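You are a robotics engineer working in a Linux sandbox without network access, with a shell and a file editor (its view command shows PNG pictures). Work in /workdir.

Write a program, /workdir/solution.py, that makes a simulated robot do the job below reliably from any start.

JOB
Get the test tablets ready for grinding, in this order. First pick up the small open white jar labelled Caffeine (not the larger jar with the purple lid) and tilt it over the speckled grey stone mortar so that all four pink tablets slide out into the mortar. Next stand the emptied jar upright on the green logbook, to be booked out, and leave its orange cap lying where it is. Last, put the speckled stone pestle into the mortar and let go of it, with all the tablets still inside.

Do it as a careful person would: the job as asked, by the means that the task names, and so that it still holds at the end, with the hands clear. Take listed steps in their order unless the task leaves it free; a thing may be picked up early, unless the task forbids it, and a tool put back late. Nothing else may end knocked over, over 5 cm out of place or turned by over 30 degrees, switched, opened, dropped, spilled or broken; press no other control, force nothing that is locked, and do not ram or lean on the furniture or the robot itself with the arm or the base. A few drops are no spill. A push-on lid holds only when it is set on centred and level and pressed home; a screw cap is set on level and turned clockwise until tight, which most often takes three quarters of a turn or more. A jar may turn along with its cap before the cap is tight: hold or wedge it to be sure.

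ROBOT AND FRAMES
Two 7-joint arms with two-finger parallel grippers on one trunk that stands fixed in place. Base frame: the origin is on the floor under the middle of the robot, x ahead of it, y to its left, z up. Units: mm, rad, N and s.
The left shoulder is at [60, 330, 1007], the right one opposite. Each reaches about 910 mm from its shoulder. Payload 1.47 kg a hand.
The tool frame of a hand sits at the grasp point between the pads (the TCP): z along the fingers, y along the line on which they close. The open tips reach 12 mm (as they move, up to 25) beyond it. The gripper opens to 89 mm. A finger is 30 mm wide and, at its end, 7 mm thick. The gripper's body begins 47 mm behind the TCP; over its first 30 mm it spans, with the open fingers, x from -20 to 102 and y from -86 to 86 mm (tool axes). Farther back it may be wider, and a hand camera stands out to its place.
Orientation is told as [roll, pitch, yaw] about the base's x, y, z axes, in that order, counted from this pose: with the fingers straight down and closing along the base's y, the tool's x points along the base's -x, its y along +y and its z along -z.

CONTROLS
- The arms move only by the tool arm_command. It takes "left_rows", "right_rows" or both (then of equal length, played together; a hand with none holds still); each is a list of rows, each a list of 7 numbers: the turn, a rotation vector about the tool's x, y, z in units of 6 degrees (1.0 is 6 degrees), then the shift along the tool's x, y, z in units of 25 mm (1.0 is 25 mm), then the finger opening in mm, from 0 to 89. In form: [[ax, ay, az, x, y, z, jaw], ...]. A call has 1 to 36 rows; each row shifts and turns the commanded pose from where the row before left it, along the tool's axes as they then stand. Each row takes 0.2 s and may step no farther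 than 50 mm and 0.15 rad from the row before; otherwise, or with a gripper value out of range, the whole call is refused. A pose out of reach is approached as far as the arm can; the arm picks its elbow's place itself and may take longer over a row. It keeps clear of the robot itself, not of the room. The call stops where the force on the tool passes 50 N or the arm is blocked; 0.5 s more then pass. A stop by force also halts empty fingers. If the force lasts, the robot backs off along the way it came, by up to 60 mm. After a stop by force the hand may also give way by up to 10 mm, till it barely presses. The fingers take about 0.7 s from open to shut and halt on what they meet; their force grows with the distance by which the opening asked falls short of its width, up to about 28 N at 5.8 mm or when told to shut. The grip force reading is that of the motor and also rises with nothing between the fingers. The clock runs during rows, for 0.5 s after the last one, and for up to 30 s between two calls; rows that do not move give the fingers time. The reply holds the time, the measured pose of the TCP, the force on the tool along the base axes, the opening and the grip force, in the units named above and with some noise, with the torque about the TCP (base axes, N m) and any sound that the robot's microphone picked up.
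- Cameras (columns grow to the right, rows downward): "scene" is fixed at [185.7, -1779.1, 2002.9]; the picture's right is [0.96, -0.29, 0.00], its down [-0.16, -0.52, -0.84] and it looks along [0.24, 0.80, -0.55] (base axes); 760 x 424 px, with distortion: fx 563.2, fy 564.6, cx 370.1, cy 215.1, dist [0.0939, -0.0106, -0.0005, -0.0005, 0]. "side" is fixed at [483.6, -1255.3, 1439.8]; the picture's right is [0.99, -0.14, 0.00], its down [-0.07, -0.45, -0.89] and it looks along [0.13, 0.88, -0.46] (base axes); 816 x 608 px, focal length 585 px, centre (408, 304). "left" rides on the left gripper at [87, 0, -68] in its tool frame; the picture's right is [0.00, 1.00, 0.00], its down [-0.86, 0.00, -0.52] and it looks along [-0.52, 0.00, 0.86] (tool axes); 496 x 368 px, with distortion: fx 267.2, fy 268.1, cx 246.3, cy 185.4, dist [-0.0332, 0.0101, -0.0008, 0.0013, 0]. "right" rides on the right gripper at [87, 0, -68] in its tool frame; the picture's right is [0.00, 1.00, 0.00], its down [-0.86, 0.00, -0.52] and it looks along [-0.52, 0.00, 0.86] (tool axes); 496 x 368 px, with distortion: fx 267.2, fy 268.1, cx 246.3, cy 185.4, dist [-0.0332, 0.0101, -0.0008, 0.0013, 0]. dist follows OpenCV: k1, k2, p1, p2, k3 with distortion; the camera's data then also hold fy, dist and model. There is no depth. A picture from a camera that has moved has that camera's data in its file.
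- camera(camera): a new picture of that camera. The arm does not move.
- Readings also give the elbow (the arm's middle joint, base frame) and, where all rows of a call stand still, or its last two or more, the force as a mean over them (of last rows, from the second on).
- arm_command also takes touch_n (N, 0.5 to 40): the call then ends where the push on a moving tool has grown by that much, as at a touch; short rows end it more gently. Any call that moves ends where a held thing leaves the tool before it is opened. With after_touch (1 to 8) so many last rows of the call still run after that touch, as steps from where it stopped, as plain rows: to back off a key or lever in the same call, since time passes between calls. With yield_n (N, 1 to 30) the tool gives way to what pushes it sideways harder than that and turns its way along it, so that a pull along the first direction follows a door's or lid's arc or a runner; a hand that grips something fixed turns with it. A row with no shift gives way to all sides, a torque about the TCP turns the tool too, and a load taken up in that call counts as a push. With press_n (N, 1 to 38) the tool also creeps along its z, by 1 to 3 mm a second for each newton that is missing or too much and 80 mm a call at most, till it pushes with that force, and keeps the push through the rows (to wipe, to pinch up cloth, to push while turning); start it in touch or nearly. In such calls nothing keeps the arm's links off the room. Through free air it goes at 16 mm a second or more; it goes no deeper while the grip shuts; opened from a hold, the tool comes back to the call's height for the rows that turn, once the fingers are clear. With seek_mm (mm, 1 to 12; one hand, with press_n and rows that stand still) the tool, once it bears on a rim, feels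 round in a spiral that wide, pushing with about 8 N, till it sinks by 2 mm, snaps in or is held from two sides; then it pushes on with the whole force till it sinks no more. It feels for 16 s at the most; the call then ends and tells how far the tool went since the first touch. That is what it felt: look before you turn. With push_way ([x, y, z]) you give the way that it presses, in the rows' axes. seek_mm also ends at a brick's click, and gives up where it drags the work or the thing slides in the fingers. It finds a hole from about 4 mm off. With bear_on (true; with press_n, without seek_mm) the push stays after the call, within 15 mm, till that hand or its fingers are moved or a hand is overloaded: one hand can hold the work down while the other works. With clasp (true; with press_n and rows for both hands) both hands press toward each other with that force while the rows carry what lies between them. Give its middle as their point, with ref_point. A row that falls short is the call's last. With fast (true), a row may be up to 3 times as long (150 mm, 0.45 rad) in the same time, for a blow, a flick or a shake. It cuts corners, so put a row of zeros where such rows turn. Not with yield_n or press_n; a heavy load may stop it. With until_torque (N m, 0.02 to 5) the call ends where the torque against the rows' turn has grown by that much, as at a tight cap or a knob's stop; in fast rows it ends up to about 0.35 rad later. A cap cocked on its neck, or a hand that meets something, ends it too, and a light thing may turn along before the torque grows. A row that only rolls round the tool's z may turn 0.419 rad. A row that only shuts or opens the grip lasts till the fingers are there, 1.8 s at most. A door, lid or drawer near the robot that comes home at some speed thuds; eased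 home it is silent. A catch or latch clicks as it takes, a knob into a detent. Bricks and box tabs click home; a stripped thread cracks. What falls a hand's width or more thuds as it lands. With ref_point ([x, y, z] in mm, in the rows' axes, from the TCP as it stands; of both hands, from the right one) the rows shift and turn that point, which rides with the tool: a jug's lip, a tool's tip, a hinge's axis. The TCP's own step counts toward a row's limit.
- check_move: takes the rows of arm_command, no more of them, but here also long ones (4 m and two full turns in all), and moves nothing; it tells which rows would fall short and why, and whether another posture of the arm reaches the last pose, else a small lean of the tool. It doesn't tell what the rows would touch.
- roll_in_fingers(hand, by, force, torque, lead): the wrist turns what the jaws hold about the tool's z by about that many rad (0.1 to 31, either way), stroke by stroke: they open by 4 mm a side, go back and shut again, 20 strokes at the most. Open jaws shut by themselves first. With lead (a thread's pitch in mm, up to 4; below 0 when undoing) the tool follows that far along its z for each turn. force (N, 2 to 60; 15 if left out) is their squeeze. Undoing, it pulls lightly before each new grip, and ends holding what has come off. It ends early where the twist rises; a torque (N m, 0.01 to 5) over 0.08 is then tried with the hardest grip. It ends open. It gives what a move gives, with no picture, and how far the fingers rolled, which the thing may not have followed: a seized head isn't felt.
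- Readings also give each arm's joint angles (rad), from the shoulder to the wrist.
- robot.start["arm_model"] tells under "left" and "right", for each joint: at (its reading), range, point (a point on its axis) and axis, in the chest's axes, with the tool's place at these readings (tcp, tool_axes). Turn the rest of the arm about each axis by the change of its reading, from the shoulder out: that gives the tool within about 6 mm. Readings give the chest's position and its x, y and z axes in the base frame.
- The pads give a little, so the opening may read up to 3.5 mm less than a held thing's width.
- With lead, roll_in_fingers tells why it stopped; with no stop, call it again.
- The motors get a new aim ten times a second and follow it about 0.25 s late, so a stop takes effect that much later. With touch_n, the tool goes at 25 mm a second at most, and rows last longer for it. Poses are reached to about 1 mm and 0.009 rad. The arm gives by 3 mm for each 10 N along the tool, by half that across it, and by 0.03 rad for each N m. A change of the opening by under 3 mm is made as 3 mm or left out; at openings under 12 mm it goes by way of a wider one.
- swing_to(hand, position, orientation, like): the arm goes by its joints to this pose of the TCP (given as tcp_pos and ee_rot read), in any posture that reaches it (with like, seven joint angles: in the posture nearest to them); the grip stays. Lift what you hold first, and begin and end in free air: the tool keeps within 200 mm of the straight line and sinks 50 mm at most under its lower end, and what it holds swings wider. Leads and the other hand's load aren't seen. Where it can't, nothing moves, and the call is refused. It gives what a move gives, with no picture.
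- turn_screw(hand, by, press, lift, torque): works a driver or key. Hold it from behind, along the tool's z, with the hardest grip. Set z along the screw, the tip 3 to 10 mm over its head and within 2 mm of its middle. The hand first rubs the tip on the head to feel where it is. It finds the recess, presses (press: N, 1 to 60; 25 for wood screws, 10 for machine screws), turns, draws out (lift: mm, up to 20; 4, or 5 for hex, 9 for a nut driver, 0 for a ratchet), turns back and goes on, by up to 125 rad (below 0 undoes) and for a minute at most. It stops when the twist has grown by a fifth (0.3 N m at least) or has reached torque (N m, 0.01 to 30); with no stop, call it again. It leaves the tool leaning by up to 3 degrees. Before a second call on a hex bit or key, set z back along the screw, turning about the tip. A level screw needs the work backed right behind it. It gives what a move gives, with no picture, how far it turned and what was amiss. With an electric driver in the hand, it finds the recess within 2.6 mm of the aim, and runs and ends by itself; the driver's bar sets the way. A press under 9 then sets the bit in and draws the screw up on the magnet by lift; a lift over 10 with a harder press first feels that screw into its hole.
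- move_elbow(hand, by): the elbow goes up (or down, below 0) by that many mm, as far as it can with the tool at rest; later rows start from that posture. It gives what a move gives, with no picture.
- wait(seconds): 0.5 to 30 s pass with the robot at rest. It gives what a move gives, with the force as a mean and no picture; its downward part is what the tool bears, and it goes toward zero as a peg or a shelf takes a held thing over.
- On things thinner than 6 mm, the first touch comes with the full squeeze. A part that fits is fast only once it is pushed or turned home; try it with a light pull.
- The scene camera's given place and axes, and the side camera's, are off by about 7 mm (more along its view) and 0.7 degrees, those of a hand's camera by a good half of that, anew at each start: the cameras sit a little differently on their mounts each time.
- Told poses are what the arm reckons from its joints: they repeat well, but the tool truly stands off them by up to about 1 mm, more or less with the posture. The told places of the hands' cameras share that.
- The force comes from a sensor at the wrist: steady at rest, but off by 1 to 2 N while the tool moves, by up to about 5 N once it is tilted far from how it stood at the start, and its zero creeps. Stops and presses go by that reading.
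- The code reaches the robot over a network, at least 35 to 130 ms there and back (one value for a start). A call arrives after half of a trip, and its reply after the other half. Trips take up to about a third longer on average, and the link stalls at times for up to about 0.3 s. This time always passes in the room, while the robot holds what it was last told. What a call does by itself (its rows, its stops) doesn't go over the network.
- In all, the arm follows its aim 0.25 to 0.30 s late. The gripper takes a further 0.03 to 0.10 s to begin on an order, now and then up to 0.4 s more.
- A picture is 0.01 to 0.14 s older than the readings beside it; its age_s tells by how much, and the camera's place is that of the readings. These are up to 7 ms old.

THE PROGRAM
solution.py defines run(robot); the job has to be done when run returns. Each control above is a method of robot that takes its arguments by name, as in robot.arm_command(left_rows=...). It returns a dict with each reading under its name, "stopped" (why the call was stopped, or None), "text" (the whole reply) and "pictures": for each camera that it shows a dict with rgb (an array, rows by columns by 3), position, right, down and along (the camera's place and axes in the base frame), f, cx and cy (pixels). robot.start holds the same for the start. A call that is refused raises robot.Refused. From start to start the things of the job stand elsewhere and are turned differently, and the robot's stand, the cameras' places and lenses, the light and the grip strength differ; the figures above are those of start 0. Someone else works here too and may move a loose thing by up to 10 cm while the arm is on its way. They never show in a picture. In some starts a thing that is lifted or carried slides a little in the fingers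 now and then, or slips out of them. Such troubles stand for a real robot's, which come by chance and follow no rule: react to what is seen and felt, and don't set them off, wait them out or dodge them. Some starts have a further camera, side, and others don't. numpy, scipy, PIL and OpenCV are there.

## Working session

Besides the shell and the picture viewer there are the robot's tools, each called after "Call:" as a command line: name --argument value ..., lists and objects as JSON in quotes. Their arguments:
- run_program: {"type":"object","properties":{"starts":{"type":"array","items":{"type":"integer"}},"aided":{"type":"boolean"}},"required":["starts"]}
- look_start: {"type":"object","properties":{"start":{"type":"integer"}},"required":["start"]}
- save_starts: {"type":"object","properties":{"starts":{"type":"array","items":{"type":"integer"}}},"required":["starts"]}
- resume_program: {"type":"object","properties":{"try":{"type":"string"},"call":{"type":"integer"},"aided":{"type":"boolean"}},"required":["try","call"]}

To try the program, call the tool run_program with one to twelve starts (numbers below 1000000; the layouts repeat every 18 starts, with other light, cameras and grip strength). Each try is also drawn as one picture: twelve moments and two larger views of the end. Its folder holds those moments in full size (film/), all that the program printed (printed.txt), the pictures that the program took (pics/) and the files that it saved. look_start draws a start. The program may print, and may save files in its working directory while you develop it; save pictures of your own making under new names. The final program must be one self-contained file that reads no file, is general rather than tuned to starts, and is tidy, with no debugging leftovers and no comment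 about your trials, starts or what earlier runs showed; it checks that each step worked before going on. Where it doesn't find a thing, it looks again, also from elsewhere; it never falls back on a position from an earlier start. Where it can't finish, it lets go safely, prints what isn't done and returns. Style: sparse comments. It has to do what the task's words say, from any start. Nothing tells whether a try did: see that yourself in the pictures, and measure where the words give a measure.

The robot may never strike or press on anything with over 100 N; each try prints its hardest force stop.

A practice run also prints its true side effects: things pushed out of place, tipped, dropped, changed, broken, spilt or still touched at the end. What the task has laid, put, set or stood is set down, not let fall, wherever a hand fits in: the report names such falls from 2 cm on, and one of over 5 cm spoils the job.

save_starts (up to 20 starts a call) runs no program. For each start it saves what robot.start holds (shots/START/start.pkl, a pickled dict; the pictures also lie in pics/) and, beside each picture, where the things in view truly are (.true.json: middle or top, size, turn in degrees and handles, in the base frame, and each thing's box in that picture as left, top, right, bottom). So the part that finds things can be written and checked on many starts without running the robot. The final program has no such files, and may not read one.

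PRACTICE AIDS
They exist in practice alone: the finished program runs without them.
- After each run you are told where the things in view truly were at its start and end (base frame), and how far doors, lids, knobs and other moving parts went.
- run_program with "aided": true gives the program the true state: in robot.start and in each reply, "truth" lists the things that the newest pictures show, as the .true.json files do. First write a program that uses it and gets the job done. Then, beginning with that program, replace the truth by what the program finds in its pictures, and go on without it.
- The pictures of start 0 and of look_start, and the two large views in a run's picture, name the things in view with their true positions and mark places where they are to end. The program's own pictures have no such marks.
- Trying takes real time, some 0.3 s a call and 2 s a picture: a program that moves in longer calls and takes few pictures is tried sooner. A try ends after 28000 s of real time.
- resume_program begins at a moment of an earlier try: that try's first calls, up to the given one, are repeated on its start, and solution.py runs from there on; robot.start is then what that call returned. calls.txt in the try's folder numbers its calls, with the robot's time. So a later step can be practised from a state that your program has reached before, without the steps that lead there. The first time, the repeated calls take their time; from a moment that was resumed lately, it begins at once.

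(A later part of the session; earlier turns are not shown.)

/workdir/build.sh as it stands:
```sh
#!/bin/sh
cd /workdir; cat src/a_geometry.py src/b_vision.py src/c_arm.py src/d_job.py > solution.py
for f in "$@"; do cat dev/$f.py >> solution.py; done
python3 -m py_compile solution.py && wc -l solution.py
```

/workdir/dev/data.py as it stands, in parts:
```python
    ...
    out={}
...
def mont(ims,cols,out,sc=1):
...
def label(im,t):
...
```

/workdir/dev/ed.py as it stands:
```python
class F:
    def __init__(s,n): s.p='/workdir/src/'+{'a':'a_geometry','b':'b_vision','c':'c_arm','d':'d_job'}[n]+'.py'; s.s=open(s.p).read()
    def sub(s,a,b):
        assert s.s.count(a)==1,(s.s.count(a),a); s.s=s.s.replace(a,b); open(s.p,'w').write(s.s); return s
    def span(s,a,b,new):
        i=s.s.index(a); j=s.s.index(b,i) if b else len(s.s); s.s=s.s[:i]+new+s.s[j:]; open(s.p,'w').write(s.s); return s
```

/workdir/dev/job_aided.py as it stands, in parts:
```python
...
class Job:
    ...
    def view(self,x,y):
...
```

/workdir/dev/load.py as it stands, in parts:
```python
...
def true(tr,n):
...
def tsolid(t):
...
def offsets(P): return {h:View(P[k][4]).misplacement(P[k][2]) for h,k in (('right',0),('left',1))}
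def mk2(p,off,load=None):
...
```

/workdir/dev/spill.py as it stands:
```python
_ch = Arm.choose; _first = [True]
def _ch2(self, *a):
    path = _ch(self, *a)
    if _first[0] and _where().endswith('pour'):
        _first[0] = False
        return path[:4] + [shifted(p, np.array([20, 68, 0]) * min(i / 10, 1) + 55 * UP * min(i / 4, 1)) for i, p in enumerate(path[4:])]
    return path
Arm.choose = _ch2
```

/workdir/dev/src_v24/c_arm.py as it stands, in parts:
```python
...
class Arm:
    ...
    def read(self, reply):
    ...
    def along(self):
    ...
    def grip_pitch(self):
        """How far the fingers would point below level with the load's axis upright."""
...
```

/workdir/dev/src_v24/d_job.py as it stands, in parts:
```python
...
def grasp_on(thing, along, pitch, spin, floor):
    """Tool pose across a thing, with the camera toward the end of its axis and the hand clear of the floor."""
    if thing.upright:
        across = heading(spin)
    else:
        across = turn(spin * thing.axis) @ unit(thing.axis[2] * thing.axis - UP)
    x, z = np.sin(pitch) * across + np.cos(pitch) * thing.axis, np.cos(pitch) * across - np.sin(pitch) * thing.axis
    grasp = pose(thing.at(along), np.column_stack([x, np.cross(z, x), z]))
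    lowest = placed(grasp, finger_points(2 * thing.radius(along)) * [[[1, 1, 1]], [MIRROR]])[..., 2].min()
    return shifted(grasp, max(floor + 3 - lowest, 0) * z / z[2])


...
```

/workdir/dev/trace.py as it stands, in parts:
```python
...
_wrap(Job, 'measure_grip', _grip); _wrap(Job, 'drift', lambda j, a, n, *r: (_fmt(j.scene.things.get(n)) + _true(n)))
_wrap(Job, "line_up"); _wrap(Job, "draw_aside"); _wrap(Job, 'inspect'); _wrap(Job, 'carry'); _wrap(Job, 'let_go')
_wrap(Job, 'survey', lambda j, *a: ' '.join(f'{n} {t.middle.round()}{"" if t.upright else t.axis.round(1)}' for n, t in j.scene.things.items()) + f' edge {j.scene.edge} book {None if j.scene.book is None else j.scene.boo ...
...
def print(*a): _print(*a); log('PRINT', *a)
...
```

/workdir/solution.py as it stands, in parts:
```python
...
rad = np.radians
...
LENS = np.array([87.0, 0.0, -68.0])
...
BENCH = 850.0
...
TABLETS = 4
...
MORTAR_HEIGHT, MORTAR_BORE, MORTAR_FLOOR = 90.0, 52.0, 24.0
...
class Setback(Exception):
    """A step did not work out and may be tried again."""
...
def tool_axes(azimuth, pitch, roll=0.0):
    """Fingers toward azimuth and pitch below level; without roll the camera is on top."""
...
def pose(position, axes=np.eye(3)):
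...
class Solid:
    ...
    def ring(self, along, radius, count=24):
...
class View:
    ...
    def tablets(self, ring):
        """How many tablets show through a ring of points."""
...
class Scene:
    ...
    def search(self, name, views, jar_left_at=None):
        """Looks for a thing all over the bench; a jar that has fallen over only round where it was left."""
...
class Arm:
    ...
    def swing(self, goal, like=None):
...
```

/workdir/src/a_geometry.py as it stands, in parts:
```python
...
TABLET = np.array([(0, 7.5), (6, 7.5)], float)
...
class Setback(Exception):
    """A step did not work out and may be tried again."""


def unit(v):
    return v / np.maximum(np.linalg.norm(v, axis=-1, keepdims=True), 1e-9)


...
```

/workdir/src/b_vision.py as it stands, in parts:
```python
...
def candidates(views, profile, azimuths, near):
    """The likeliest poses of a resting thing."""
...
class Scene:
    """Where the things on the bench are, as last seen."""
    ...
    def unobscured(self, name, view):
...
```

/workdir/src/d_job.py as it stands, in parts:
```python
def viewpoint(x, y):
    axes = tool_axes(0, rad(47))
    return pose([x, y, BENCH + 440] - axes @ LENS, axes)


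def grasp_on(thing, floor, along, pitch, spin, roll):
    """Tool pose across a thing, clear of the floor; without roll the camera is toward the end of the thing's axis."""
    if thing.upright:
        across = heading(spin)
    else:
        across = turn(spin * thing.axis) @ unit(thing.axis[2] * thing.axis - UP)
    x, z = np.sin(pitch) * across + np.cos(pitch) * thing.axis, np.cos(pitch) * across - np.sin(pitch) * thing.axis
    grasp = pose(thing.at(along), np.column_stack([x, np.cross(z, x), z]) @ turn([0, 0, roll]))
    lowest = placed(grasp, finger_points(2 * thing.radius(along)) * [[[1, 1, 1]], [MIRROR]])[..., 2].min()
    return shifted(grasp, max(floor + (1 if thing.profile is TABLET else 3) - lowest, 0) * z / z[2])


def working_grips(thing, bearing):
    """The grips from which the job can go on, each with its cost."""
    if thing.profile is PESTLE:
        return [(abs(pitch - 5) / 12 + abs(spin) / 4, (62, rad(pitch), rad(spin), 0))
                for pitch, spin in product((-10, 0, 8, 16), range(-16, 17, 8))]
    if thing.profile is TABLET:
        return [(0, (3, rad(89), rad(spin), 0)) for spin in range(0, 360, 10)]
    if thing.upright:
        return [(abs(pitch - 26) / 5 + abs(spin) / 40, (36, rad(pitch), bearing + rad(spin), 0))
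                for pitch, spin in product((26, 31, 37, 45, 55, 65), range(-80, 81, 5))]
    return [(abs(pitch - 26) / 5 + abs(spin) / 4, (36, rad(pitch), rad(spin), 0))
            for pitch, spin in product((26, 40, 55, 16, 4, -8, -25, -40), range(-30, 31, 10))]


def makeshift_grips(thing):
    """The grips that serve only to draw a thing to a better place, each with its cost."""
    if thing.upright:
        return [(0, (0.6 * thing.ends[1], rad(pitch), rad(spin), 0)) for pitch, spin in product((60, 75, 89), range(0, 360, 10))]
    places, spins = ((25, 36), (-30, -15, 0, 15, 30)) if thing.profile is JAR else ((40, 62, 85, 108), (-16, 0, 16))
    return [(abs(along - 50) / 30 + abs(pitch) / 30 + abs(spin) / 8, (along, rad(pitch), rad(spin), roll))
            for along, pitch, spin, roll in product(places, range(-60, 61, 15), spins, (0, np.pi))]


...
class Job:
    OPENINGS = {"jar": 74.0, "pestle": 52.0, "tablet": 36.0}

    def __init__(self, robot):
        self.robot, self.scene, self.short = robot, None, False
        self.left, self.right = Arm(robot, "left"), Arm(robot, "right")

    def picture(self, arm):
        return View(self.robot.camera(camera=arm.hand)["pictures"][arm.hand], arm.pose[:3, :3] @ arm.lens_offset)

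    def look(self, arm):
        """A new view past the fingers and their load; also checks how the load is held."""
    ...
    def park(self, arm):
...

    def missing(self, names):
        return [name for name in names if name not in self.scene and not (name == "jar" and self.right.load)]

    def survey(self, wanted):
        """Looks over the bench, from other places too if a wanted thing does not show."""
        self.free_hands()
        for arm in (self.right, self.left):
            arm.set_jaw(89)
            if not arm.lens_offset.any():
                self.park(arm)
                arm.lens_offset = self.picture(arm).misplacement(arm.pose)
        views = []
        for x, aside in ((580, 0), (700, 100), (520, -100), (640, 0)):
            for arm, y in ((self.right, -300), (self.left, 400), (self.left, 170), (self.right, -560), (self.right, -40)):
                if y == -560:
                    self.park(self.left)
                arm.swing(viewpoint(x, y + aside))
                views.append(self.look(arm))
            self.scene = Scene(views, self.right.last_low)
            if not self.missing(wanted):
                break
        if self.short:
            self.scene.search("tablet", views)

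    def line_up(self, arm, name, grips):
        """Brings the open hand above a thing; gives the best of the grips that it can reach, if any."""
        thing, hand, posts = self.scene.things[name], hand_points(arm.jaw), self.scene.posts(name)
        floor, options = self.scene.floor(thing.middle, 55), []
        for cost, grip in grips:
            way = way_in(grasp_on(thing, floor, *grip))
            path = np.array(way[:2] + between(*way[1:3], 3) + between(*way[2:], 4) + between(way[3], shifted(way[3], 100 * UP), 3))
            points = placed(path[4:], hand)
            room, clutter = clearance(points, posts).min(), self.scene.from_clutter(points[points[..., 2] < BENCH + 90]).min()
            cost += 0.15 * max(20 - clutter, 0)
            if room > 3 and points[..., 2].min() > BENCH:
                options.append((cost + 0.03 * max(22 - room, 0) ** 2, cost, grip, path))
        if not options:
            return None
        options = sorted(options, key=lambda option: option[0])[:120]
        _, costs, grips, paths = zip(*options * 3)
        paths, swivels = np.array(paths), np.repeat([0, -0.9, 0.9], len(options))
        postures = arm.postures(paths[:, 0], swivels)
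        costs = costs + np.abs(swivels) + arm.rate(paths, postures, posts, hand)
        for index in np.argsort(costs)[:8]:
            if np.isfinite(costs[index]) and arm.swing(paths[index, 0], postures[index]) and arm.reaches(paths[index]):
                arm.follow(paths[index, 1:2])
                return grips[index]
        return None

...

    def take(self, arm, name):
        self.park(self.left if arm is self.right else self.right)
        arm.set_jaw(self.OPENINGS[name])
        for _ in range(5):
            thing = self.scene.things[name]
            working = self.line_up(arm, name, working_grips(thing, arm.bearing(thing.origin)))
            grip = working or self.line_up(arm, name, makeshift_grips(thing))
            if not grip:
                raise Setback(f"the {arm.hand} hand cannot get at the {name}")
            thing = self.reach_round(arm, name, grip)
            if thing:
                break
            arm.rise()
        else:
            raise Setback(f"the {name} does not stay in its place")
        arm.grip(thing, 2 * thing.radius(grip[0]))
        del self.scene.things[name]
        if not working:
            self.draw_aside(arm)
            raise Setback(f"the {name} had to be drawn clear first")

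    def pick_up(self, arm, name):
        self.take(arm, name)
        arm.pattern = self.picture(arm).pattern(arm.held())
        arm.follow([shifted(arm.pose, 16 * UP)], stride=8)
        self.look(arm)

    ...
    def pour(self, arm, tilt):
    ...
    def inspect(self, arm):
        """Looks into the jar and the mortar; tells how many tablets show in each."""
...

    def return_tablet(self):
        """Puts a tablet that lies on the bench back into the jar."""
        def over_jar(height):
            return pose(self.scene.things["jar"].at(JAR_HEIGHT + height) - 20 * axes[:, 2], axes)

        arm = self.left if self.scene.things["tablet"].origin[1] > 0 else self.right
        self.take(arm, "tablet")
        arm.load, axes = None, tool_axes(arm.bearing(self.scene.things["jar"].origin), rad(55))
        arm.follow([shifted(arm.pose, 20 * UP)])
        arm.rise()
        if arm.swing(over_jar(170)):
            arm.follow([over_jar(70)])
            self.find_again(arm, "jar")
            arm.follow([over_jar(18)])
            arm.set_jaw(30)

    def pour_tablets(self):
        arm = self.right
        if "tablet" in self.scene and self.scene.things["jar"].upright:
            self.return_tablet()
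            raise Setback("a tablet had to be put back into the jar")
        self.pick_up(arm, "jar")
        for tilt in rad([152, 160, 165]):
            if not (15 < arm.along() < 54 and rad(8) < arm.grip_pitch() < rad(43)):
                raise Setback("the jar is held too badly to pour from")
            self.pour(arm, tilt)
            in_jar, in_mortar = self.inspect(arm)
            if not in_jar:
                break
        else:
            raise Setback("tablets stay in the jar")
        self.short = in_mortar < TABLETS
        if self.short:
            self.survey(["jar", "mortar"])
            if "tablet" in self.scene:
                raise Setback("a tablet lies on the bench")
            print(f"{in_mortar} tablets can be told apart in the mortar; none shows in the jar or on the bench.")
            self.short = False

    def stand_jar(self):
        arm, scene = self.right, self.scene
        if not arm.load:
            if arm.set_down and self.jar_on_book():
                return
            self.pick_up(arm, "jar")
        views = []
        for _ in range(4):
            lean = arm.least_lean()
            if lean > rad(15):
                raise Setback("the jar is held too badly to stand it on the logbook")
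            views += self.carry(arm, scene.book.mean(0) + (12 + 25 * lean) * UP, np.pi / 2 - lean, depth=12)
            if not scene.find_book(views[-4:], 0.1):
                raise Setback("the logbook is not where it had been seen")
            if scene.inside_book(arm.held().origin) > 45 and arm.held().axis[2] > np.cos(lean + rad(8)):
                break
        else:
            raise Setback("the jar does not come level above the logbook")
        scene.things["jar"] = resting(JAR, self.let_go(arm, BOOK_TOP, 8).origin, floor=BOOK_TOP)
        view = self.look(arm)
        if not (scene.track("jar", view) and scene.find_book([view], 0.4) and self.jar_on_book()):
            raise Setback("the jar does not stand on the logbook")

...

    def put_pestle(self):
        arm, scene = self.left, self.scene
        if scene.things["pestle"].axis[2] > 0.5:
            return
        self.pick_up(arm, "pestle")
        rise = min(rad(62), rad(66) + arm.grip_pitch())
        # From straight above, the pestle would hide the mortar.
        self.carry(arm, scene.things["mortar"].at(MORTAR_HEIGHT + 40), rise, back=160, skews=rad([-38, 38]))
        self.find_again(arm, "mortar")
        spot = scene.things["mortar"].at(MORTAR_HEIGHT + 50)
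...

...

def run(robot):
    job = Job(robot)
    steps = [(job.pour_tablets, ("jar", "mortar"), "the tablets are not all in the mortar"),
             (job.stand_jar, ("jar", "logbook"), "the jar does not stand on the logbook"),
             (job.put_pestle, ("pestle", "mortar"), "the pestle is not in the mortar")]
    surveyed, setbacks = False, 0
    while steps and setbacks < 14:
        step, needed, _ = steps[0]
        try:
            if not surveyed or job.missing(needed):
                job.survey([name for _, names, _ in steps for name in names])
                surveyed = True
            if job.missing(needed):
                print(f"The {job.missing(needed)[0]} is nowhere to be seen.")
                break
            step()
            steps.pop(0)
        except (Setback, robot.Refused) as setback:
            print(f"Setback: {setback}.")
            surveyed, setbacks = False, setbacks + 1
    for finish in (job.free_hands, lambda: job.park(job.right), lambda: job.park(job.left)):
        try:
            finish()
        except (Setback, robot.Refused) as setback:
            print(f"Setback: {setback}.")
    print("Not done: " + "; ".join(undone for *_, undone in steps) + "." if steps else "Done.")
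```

```bash
cd /workdir && cat > dev/t2.py <<'E'
exec(open('/workdir/dev/load.py').read())
P=pickle.load(open('runs/'+sys.argv[1]+'/pics.pkl','rb'))
I=[i for i,p in enumerate(P) if p[0].endswith(('inspect','pour_tablets/survey'))]
for i in I: print(i,[t['centre'] for t in P[i][5] if t['name']=='tablet'])
mont([label(P[i][4]['rgb'],i) for i in I[:6]],3,'v/a.png')
E
python3 dev/t2.py 028_start66; grep thud runs/028_start66/log.txt | cut -c1-200
```

```text
21 [[662.0, 114.0, 882.0], [610.0, 120.0, 882.0], [621.0, 107.0, 877.0]]
28 [[702.0, 102.0, 853.0]]
29 [[702.0, 102.0, 853.0], [662.0, 114.0, 882.0], [621.0, 107.0, 877.0]]
30 [[702.0, 102.0, 853.0], [662.0, 114.0, 882.0], [610.0, 120.0, 882.0], [621.0, 107.0, 877.0]]
31 [[662.0, 114.0, 882.0], [610.0, 120.0, 882.0], [621.0, 107.0, 877.0]]
32 [[662.0, 114.0, 882.0], [610.0, 120.0, 882.0], [621.0, 107.0, 877.0]]
 108.6 #50 arm_command right 36 [ 648.  173. 1045.] [0.2 0.7 0.5 1.4 1.3 0.7 1.2] gap 51.5 F [-0.1, 0.3, -0.3]  heard: thud, thud, thud
```

View /workdir/v/a.png

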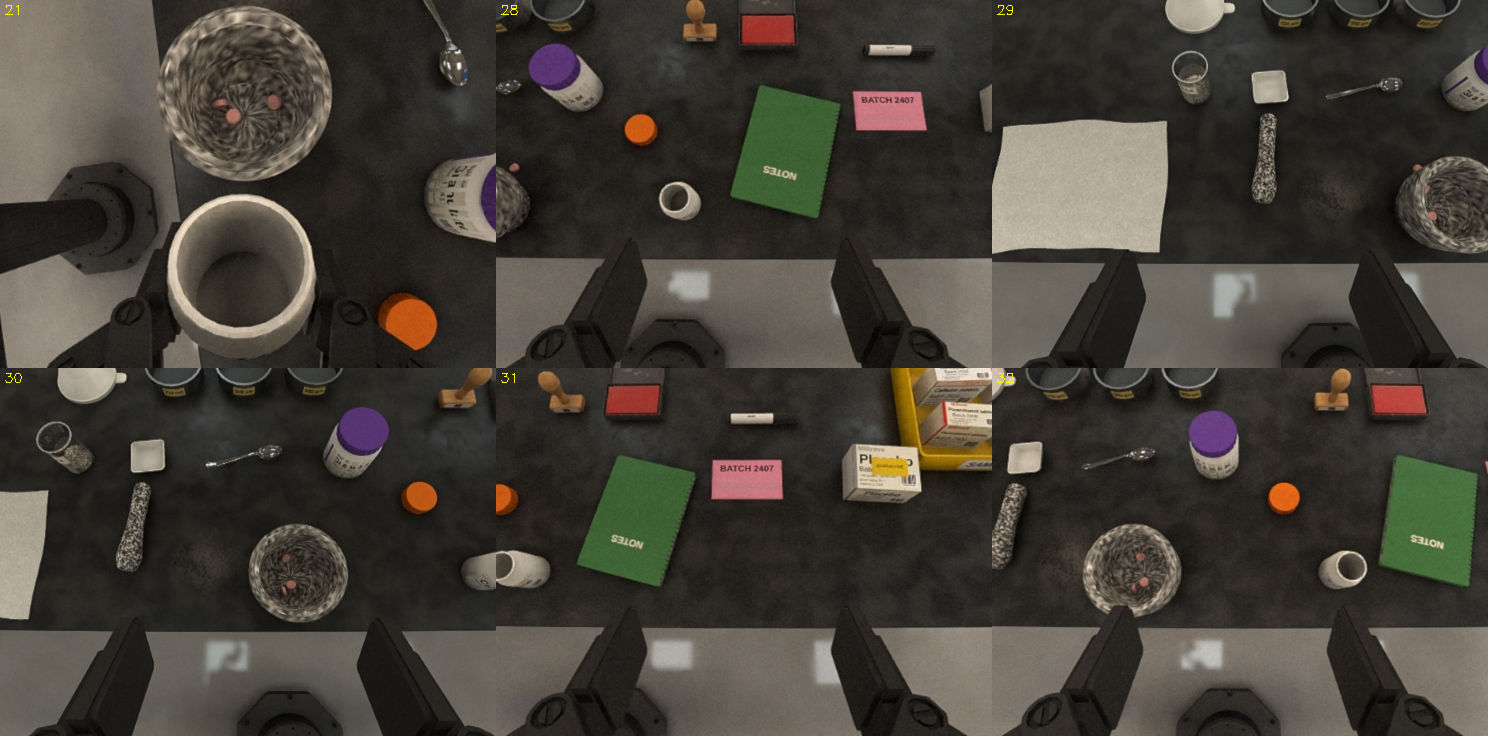

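```bash
cd /workdir && python3 - <<'E'
exec(open('/workdir/dev/ed.py').read())
F('d').sub('''        if self.short:
            self.scene.search("tablet", views)
''','''        if self.short and "mortar" in self.scene:
            self.look_for_tablets(views)

    def look_for_tablets(self, views):
        """Counts the tablets in the mortar from all round it, and searches the bench for one that has missed it."""
        mortar = self.scene.things["mortar"]
        arm = self.free_arm(mortar.origin)
        for ahead, aside in ((-70, -130), (120, -90), (120, 90), (-70, 130)):
            arm.swing(viewpoint(*mortar.origin[:2] + (ahead, aside), 340))
            views = views + [self.look(arm)]
        self.counted = max(view.tablets(mortar.ring(MORTAR_HEIGHT, MORTAR_BORE)) for view in views[-4:])
        self.scene.search("tablet", views)
''')
F('d').sub('''def viewpoint(x, y):
    axes = tool_axes(0, rad(47))
    return pose([x, y, BENCH + 440] - axes @ LENS, axes)
''','''def viewpoint(x, y, height=440):
    axes = tool_axes(0, rad(47))
    return pose([x, y, BENCH + height] - axes @ LENS, axes)
''')
F('d').sub('''    def missing(self''','''    def nearer_arm(self, point):
        arm, other = (self.left, self.right) if point[1] > 0 else (self.right, self.left)
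        self.park(other)
        return arm

    def missing(self''')
F('d').sub("arm = self.free_arm(mortar.origin)","arm = self.nearer_arm(mortar.origin)")
F('d').sub("viewpoint(*mortar.origin[:2] + (ahead, aside), 340)","viewpoint(*mortar.origin[:2] + (ahead, aside), 380)")
F('d').sub('''        arm = self.left if self.scene.things["tablet"].origin[1] > 0 else self.right
''','''        arm = self.nearer_arm(self.scene.things["tablet"].origin)
''')
F('d').sub("product((60, 75, 89), range(0, 360, 10))","product((80, 89), range(0, 360, 10))")
F('d').sub("self.robot, self.scene, self.short = robot, None, False","self.robot, self.scene, self.short, self.counted = robot, None, False, 0")
F('d').span("            in_jar, in_mortar = self.inspect(arm)","    def stand_jar",'''            in_jar, self.counted = self.inspect(arm)
            if not in_jar:
                break
        else:
            raise Setback("tablets stay in the jar")
        self.short = self.counted < TABLETS
        if self.short:
            self.survey(["jar", "mortar"])
            if "tablet" in self.scene:
                raise Setback("a tablet lies on the bench")
            self.short = False

''')
F('d').sub('''    print("Not done: " + "; ".join(undone for *_, undone in steps) + "." if steps else "Done.")''','''    if steps:
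        print("Not done: " + "; ".join(undone for *_, undone in steps) + ".")
    elif job.counted < TABLETS:
        print(f"Done, but only {job.counted} tablets could be told apart in the mortar; none shows elsewhere.")
    else:
        print("Done.")''')
E
sed -i 's/_wrap(Job, "draw_aside");/_wrap(Job, "draw_aside"); _wrap(Job, "look_for_tablets", lambda j, *a: (j.counted, _fmt(j.scene.things.get("tablet"))));/' dev/trace.py
sed -i 's/setbacks < 14/setbacks < 14/' src/d_job.py; ./build.sh trace spill; sed -i 's/setbacks < 14/setbacks < 5/' solution.py
```

```text
1294 solution.py
```

Call:
run_program --starts '[66,58,62]' --aided true

```text
start 66: the program ran to its end; ended at 198 s after 118 calls; force stops 0; side effects: none; picture: runs/029_start66/film.png
truly, at the start (base frame, mm): tablet jar middle [851.0, -112.0, 886.0], turned -101.0 degrees; mortar middle [632.0, 107.0, 895.0], turned 173.0 degrees; sample logbook middle [734.0, -382.0, 856.0], turned 76.0 degrees; pestle middle [718.0, 360.0, 869.0], turned 175.0 degrees
truly, at the end (base frame, mm): tablet jar middle [734.0, -380.0, 899.0], turned -108.0 degrees; mortar middle [632.0, 107.0, 895.0], turned 173.0 degrees; tablet middle [610.0, 127.0, 882.0], turned -90.0 degrees; tablet middle [618.0, 86.0, 877.0], turned -22.0 degrees; tablet middle [660.0, 113.0, 882.0], turned 165.0 degrees; tablet middle [606.0, 96.0, 877.0], turned -28.0 degrees; sample logbook middle [734.0, -382.0, 856.0], turned 76.0 degrees; pestle middle [631.0, 86.0, 932.0], turned 93.0 degrees
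truly, parts that move: prep bench fifth drawer slides from 0 (shut) to 380 (open) mm: 0 at the start, 0 to 0 on the way, 0 at the end; prep bench fourth drawer slides from 0 (shut) to 380 (open) mm: 0 at the start, 0 to 0 on the way, 0 at the end; prep bench sixth top drawer slides from 0 (shut) to 380 (open) mm: 0 at the start, 0 to 0 on the way, 0 at the end; prep bench third top drawer slides from 0 (shut) to 380 (open) mm: 0 at the start, 0 to 0 on the way, 0 at the end; prep bench third medium drawer slides from 0 (shut) to 380 (open) mm: 0 at the start, 0 to 0 on the way, 0 at the end
Done.

start 58: the program ran to its end; ended at 188 s after 116 calls; force stops 0; side effects: none; picture: runs/029_start58/film.png
truly, at the start (base frame, mm): tablet jar middle [548.0, 10.0, 886.0], turned -150.0 degrees; mortar middle [675.0, 187.0, 895.0], turned -159.0 degrees; sample logbook middle [681.0, -364.0, 856.0], turned -18.0 degrees; pestle middle [619.0, 412.0, 869.0], turned 19.0 degrees
truly, at the end (base frame, mm): tablet jar middle [676.0, -365.0, 899.0], turned -175.0 degrees; mortar middle [675.0, 187.0, 895.0], turned -159.0 degrees; tablet middle [651.0, 187.0, 877.0], turned 40.0 degrees; tablet middle [658.0, 167.0, 877.0], turned 11.0 degrees; sample logbook middle [681.0, -364.0, 856.0], turned -18.0 degrees; pestle middle [689.0, 166.0, 937.0], turned 125.0 degrees; bench towel middle [629.0, 678.0, 851.0], its own corners [[508.0, 829.0, 852.0], [517.0, 531.0, 852.0], [740.0, 531.0, 851.0], [732.0, 829.0, 851.0]], 100% lying open
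truly, parts that move: prep bench fourth drawer slides from 0 (shut) to 380 (open) mm: 0 at the start, 0 to 0 on the way, 0 at the end; prep bench fifth drawer slides from 0 (shut) to 380 (open) mm: 0 at the start, 0 to 0 on the way, 0 at the end; prep bench third top drawer slides from 0 (shut) to 380 (open) mm: 0 at the start, 0 to 0 on the way, 0 at the end; prep bench third medium drawer slides from 0 (shut) to 380 (open) mm: 0 at the start, 0 to 0 on the way, 0 at the end
Done.

start 62: the program ran to its end; ended at 182 s after 110 calls; force stops 0; side effects: none; picture: runs/029_start62/film.png
truly, at the start (base frame, mm): tablet jar middle [582.0, -350.0, 886.0], turned -69.0 degrees; mortar middle [612.0, -57.0, 895.0], turned -50.0 degrees; sample logbook middle [639.0, -570.0, 856.0], turned 68.0 degrees; pestle middle [613.0, 301.0, 869.0], turned 101.0 degrees
truly, at the end (base frame, mm): tablet jar middle [641.0, -564.0, 899.0], turned -103.0 degrees; mortar middle [612.0, -57.0, 895.0], turned -50.0 degrees; tablet middle [586.0, -54.0, 877.0], turned 97.0 degrees; tablet middle [588.0, -72.0, 880.0], turned 15.0 degrees; tablet middle [631.0, -69.0, 877.0], turned 172.0 degrees; sample logbook middle [639.0, -570.0, 856.0], turned 68.0 degrees; pestle middle [606.0, -86.0, 939.0], turned 73.0 degrees; bench towel middle [679.0, 628.0, 851.0], its own corners [[558.0, 779.0, 852.0], [567.0, 481.0, 852.0], [790.0, 482.0, 851.0], [782.0, 779.0, 851.0]], 100% lying open
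truly, parts that move: prep bench fifth drawer slides from 0 (shut) to 380 (open) mm: 0 at the start, 0 to 0 on the way, 0 at the end; prep bench fourth drawer slides from 0 (shut) to 380 (open) mm: 0 at the start, 0 to 0 on the way, 0 at the end; prep bench sixth top drawer slides from 0 (shut) to 380 (open) mm: 0 at the start, 0 to 0 on the way, 0 at the end; prep bench third top drawer slides from 0 (shut) to 380 (open) mm: 0 at the start, 0 to 0 on the way, 0 at the end
Done.
```

```bash
cd /workdir && sed -i 's/np.array(\[20, 68, 0\])/np.array([0, 100, 0])/' dev/spill.py && ./build.sh trace spill; sed -i 's/setbacks < 14/setbacks < 8/' solution.py
```

```text
1294 solution.py
```

Call:
run_program --starts '[62,63]' --aided true

```text
start 62: the program ran to its end; ended at 591 s after 335 calls; force stops 0; side effects: jar tablet on the floor; jar tablet on the floor; picture: runs/030_start62/film.png
truly, at the start (base frame, mm): tablet jar middle [582.0, -350.0, 886.0], turned -69.0 degrees; mortar middle [612.0, -57.0, 895.0], turned -50.0 degrees; sample logbook middle [639.0, -570.0, 856.0], turned 68.0 degrees; pestle middle [613.0, 301.0, 869.0], turned 101.0 degrees
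truly, at the end (base frame, mm): tablet jar middle [638.0, -249.0, 886.0], turned -73.0 degrees; mortar middle [612.0, -57.0, 895.0], turned -50.0 degrees; tablet middle [598.0, 25.0, 853.0], turned 109.0 degrees; tablet middle [589.0, 38.0, 853.0], turned 175.0 degrees; sample logbook middle [639.0, -570.0, 856.0], turned 68.0 degrees; pestle middle [613.0, 301.0, 869.0], turned 101.0 degrees; bench towel middle [679.0, 628.0, 851.0], its own corners [[558.0, 779.0, 852.0], [567.0, 481.0, 852.0], [790.0, 482.0, 851.0], [782.0, 779.0, 851.0]], 100% lying open
truly, parts that move: prep bench fifth drawer slides from 0 (shut) to 380 (open) mm: 0 at the start, 0 to 0 on the way, 0 at the end; prep bench fourth drawer slides from 0 (shut) to 380 (open) mm: 0 at the start, 0 to 0 on the way, 0 at the end
Setback: a tablet lies on the bench.
Setback: the tablet does not stay in its place.
Setback: the tablet does not stay in its place.
Setback: the fingers closed to 0.0 mm on a thing of 15 mm.
Setback: the left arm was stopped in row 3 (left hand): the held thing left the tool.
Setback: the tablet does not stay in its place.
Setback: the fingers closed to 0.0 mm on a thing of 15 mm.
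Setback: the left arm was stopped in row 3 (left hand): the held thing left the tool.
Not done: the tablets are not all in the mortar; the jar does not stand on the logbook; the pestle is not in the mortar.

start 63: the program ran to its end; ended at 240 s after 146 calls; force stops 0; side effects: jar tablet on the floor; jar tablet on the floor; picture: runs/030_start63/film.png
truly, at the start (base frame, mm): tablet jar middle [713.0, -197.0, 886.0], turned 52.0 degrees; mortar middle [725.0, 14.0, 895.0], turned 78.0 degrees; sample logbook middle [690.0, -548.0, 856.0], turned 46.0 degrees; pestle middle [757.0, 405.0, 869.0], turned -147.0 degrees
truly, at the end (base frame, mm): tablet jar middle [693.0, -543.0, 899.0], turned 38.0 degrees; mortar middle [725.0, 14.0, 895.0], turned 79.0 degrees; sample logbook middle [690.0, -548.0, 856.0], turned 46.0 degrees; pestle middle [729.0, -14.0, 939.0], turned 94.0 degrees
truly, parts that move: prep bench fifth drawer slides from 0 (shut) to 380 (open) mm: 0 at the start, 0 to 0 on the way, 0 at the end; prep bench fourth drawer slides from 0 (shut) to 380 (open) mm: 0 at the start, 0 to 0 on the way, 0 at the end; prep bench sixth top drawer slides from 0 (shut) to 380 (open) mm: 0 at the start, 0 to 0 on the way, 0 at the end; prep bench sixth medium drawer slides from 0 (shut) to 380 (open) mm: 0 at the start, 0 to 0 on the way, 0 at the end; prep bench third top drawer slides from 0 (shut) to 380 (open) mm: 0 at the start, 0 to 0 on the way, 0 at the end
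Done, but only 0 tablets could be told apart in the mortar; none shows elsewhere.
```

```bash
cd /workdir && python3 - <<'E'
exec(open('/workdir/dev/ed.py').read())
F('a').sub('''    """A step did not work out and may be tried again."""
''','''    """A step did not work out and may be tried again."""


class DeadEnd(Exception):
    """The job cannot be finished."""
''')
F('d').sub('''    if thing.profile is TABLET:
        return [(0, (3, rad(89), rad(spin), 0)) for spin in range(0, 360, 10)]
''','')
F('d').sub("(0.6 * thing.ends[1], rad(pitch), rad(spin), 0)) for pitch, spin in product((80, 89)","(45, rad(pitch), rad(spin), 0)) for pitch, spin in product((75, 89)")
F('d').sub('max(floor + (1 if thing.profile is TABLET else 3) - lowest, 0)','max(floor + 3 - lowest, 0)')
F('d').sub('"pestle": 52.0, "tablet": 36.0}','"pestle": 52.0}')
F('d').sub("self.robot, self.scene, self.short, self.counted = robot, None, False, 0","self.robot, self.scene, self.counted = robot, None, 0")
F('d').span('''            if not self.missing(wanted):
                break''','    def line_up','''            if not self.missing(wanted):
                return

''')
F('d').span("    def nearer_arm","    def missing(","")
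F('d').sub("    def take(self, arm, name):\n","    def pick_up(self, arm, name):\n")
F('d').sub('''
    def pick_up(self, arm, name):
        self.take(arm, name)
''','')
F('d').span("    def return_tablet(self):","    def stand_jar(",'''    def pour_tablets(self):
        arm = self.right
        self.pick_up(arm, "jar")
        for tilt in rad([152, 160, 165]):
            if not (15 < arm.along() < 54 and rad(8) < arm.grip_pitch() < rad(43)):
                raise Setback("the jar is held too badly to pour from")
            self.pour(arm, tilt)
            in_jar, self.counted = self.inspect(arm)
            if not in_jar:
                return
        raise Setback("tablets stay in the jar")

''')
F('d').sub('''    def put_pestle(self):''','''    def recount(self):
        """Tablets may cover each other; if too few showed, looks into the mortar and at the bench from all round."""
        if self.counted >= TABLETS:
            return
        mortar, views = self.scene.things["mortar"], []
        arm, other = (self.left, self.right) if mortar.origin[1] > 0 else (self.right, self.left)
        self.park(other)
        for ahead, aside in ((-70, -130), (120, -90), (120, 90), (-70, 130)):
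            arm.swing(viewpoint(*mortar.origin[:2] + (ahead, aside), 380))
            views.append(self.look(arm))
            self.counted = max(self.counted, views[-1].tablets(mortar.ring(MORTAR_HEIGHT, MORTAR_BORE)))
        if self.counted < TABLETS - 1 or self.scene.search("tablet", views):
            raise DeadEnd("tablets have missed the mortar")

    def put_pestle(self):''')
F('d').span("def run(robot):",None,'''def run(robot):
    job = Job(robot)
    steps = [(job.pour_tablets, ("jar", "mortar"), "pouring the tablets into the mortar"),
             (job.stand_jar, ("jar", "logbook"), "standing the jar on the logbook"),
             (job.recount, ("mortar",), "having all the tablets in the mortar"),
             (job.put_pestle, ("pestle", "mortar"), "putting the pestle into the mortar")]
    surveyed, setbacks = False, 0
    while steps and setbacks < 14:
        step, needed, _ = steps[0]
        try:
            if not surveyed or job.missing(needed):
                job.survey([name for _, names, _ in steps for name in names])
                surveyed = True
            if job.missing(needed):
                raise DeadEnd(f"the {job.missing(needed)[0]} is nowhere to be seen")
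            step()
            steps.pop(0)
        except (Setback, robot.Refused) as setback:
            print(f"Setback: {setback}.")
            surveyed, setbacks = False, setbacks + 1
        except DeadEnd as reason:
            print(f"Stopping: {reason}.")
            break
    for finish in (job.free_hands, lambda: job.park(job.right), lambda: job.park(job.left)):
        try:
            finish()
        except (Setback, robot.Refused) as setback:
            print(f"Setback: {setback}.")
    if steps:
        print("Not done: " + "; ".join(undone for *_, undone in steps) + ".")
    elif job.counted < TABLETS:
        print(f"Done, but only {job.counted} tablets could be told apart in the mortar; none shows elsewhere.")
    else:
        print("Done.")
''')
E
sed -i 's/_wrap(Job, "look_for_tablets"/_wrap(Job, "recount"/' dev/trace.py; ./build.sh trace; sed -n '/def pick_up/,/def draw_aside/p' src/d_job.py
cat > dev/t3.py <<'E'
exec(open('/workdir/dev/load.py').read())
from multiprocessing import Pool
def f(d):
    P=pickle.load(open(d+'/pics.pkl','rb')); off=offsets(P); V=[mk2(p,off) for p in P[2:7]]; T=[t for p in P[:7] for t in p[5]]
    S=Scene.__new__(Scene); S.book=None; S.edge=500; S.things={'mortar':tsolid(true(T,'mortar')),'jar':tsolid(true(T,'tablet jar'))}
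    n=len(list(candidates([S.unobscured('tablet',v) for v in V],TABLET,[None],None)))
    return d[-7:],n,S.search('tablet',V)
cv2.setNumThreads(1)
print(Pool(2).map(f,sorted(glob.glob('runs/02[24]_start*'))))
for d in ('030_start62','030_start63'):
    P=pickle.load(open('runs/'+d+'/pics.pkl','rb')); off=offsets(P); Q=[p for p in P if p[0].endswith('look_for_tablets')][:4]; T=[t for p in P[:7] for t in p[5]]
    S=Scene.__new__(Scene); S.book=None; S.edge=500; S.things={'mortar':tsolid(true(T,'mortar'))}
    print(d,S.search('tablet',[mk2(p,off) for p in Q]),S.things.get('tablet') and S.things['tablet'].origin,{tuple(t['centre']) for p in P[30:] for t in p[5] if t['name']=='tablet'} if d[-1]=='3' else '',[p[2][:3,3].round() for p in Q])
E
python3 dev/t3.py
```

```text
1259 solution.py
    def pick_up(self, arm, name):
        self.park(self.left if arm is self.right else self.right)
        arm.set_jaw(self.OPENINGS[name])
        for _ in range(5):
            thing = self.scene.things[name]
            working = self.line_up(arm, name, working_grips(thing, arm.bearing(thing.origin)))
            grip = working or self.line_up(arm, name, makeshift_grips(thing))
            if not grip:
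                raise Setback(f"the {arm.hand} hand cannot get at the {name}")
            thing = self.reach_round(arm, name, grip)
            if thing:
                break
            arm.rise()
        else:
            raise Setback(f"the {name} does not stay in its place")
        arm.grip(thing, 2 * thing.radius(grip[0]))
        del self.scene.things[name]
        if not working:
            self.draw_aside(arm)
            raise Setback(f"the {name} had to be drawn clear first")
        arm.pattern = self.picture(arm).pattern(arm.held())
        arm.follow([shifted(arm.pose, 16 * UP)], stride=8)
        self.look(arm)

    def draw_aside(self, arm):
[('start38', 0, False), ('start47', 0, False), ('start49', 0, False), ('start50', 0, False), ('start51', 0, False), ('start52', 1, False), ('start53', 0, False), ('start54', 0, False), ('start55', 6, False), ('start57', 0, False), ('start58', 0, False), ('start59', 0, False), ('start60', 0, False), ('start61', 0, False), ('start62', 0, False), ('start63', 1, False), ('start64', 0, False), ('start65', 0, False), ('start66', 0, False), ('start67', 0, False), ('start68', 0, False), ('start69', 0, False)]
030_start62 True [586.5  34.5 850. ]  [array([ 526., -186., 1121.]), array([ 716., -146., 1121.]), array([ 716.,   34., 1121.]), array([ 527.,   74., 1120.])]
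030_start63 True [666. 137. 850.] {(665.0, 137.0, 853.0), (710.0, 349.0, 858.0)} [array([ 637., -120., 1120.]), array([ 637., -120., 1120.]), array([ 826.,   99., 1120.]), array([ 637.,  141., 1121.])]
```

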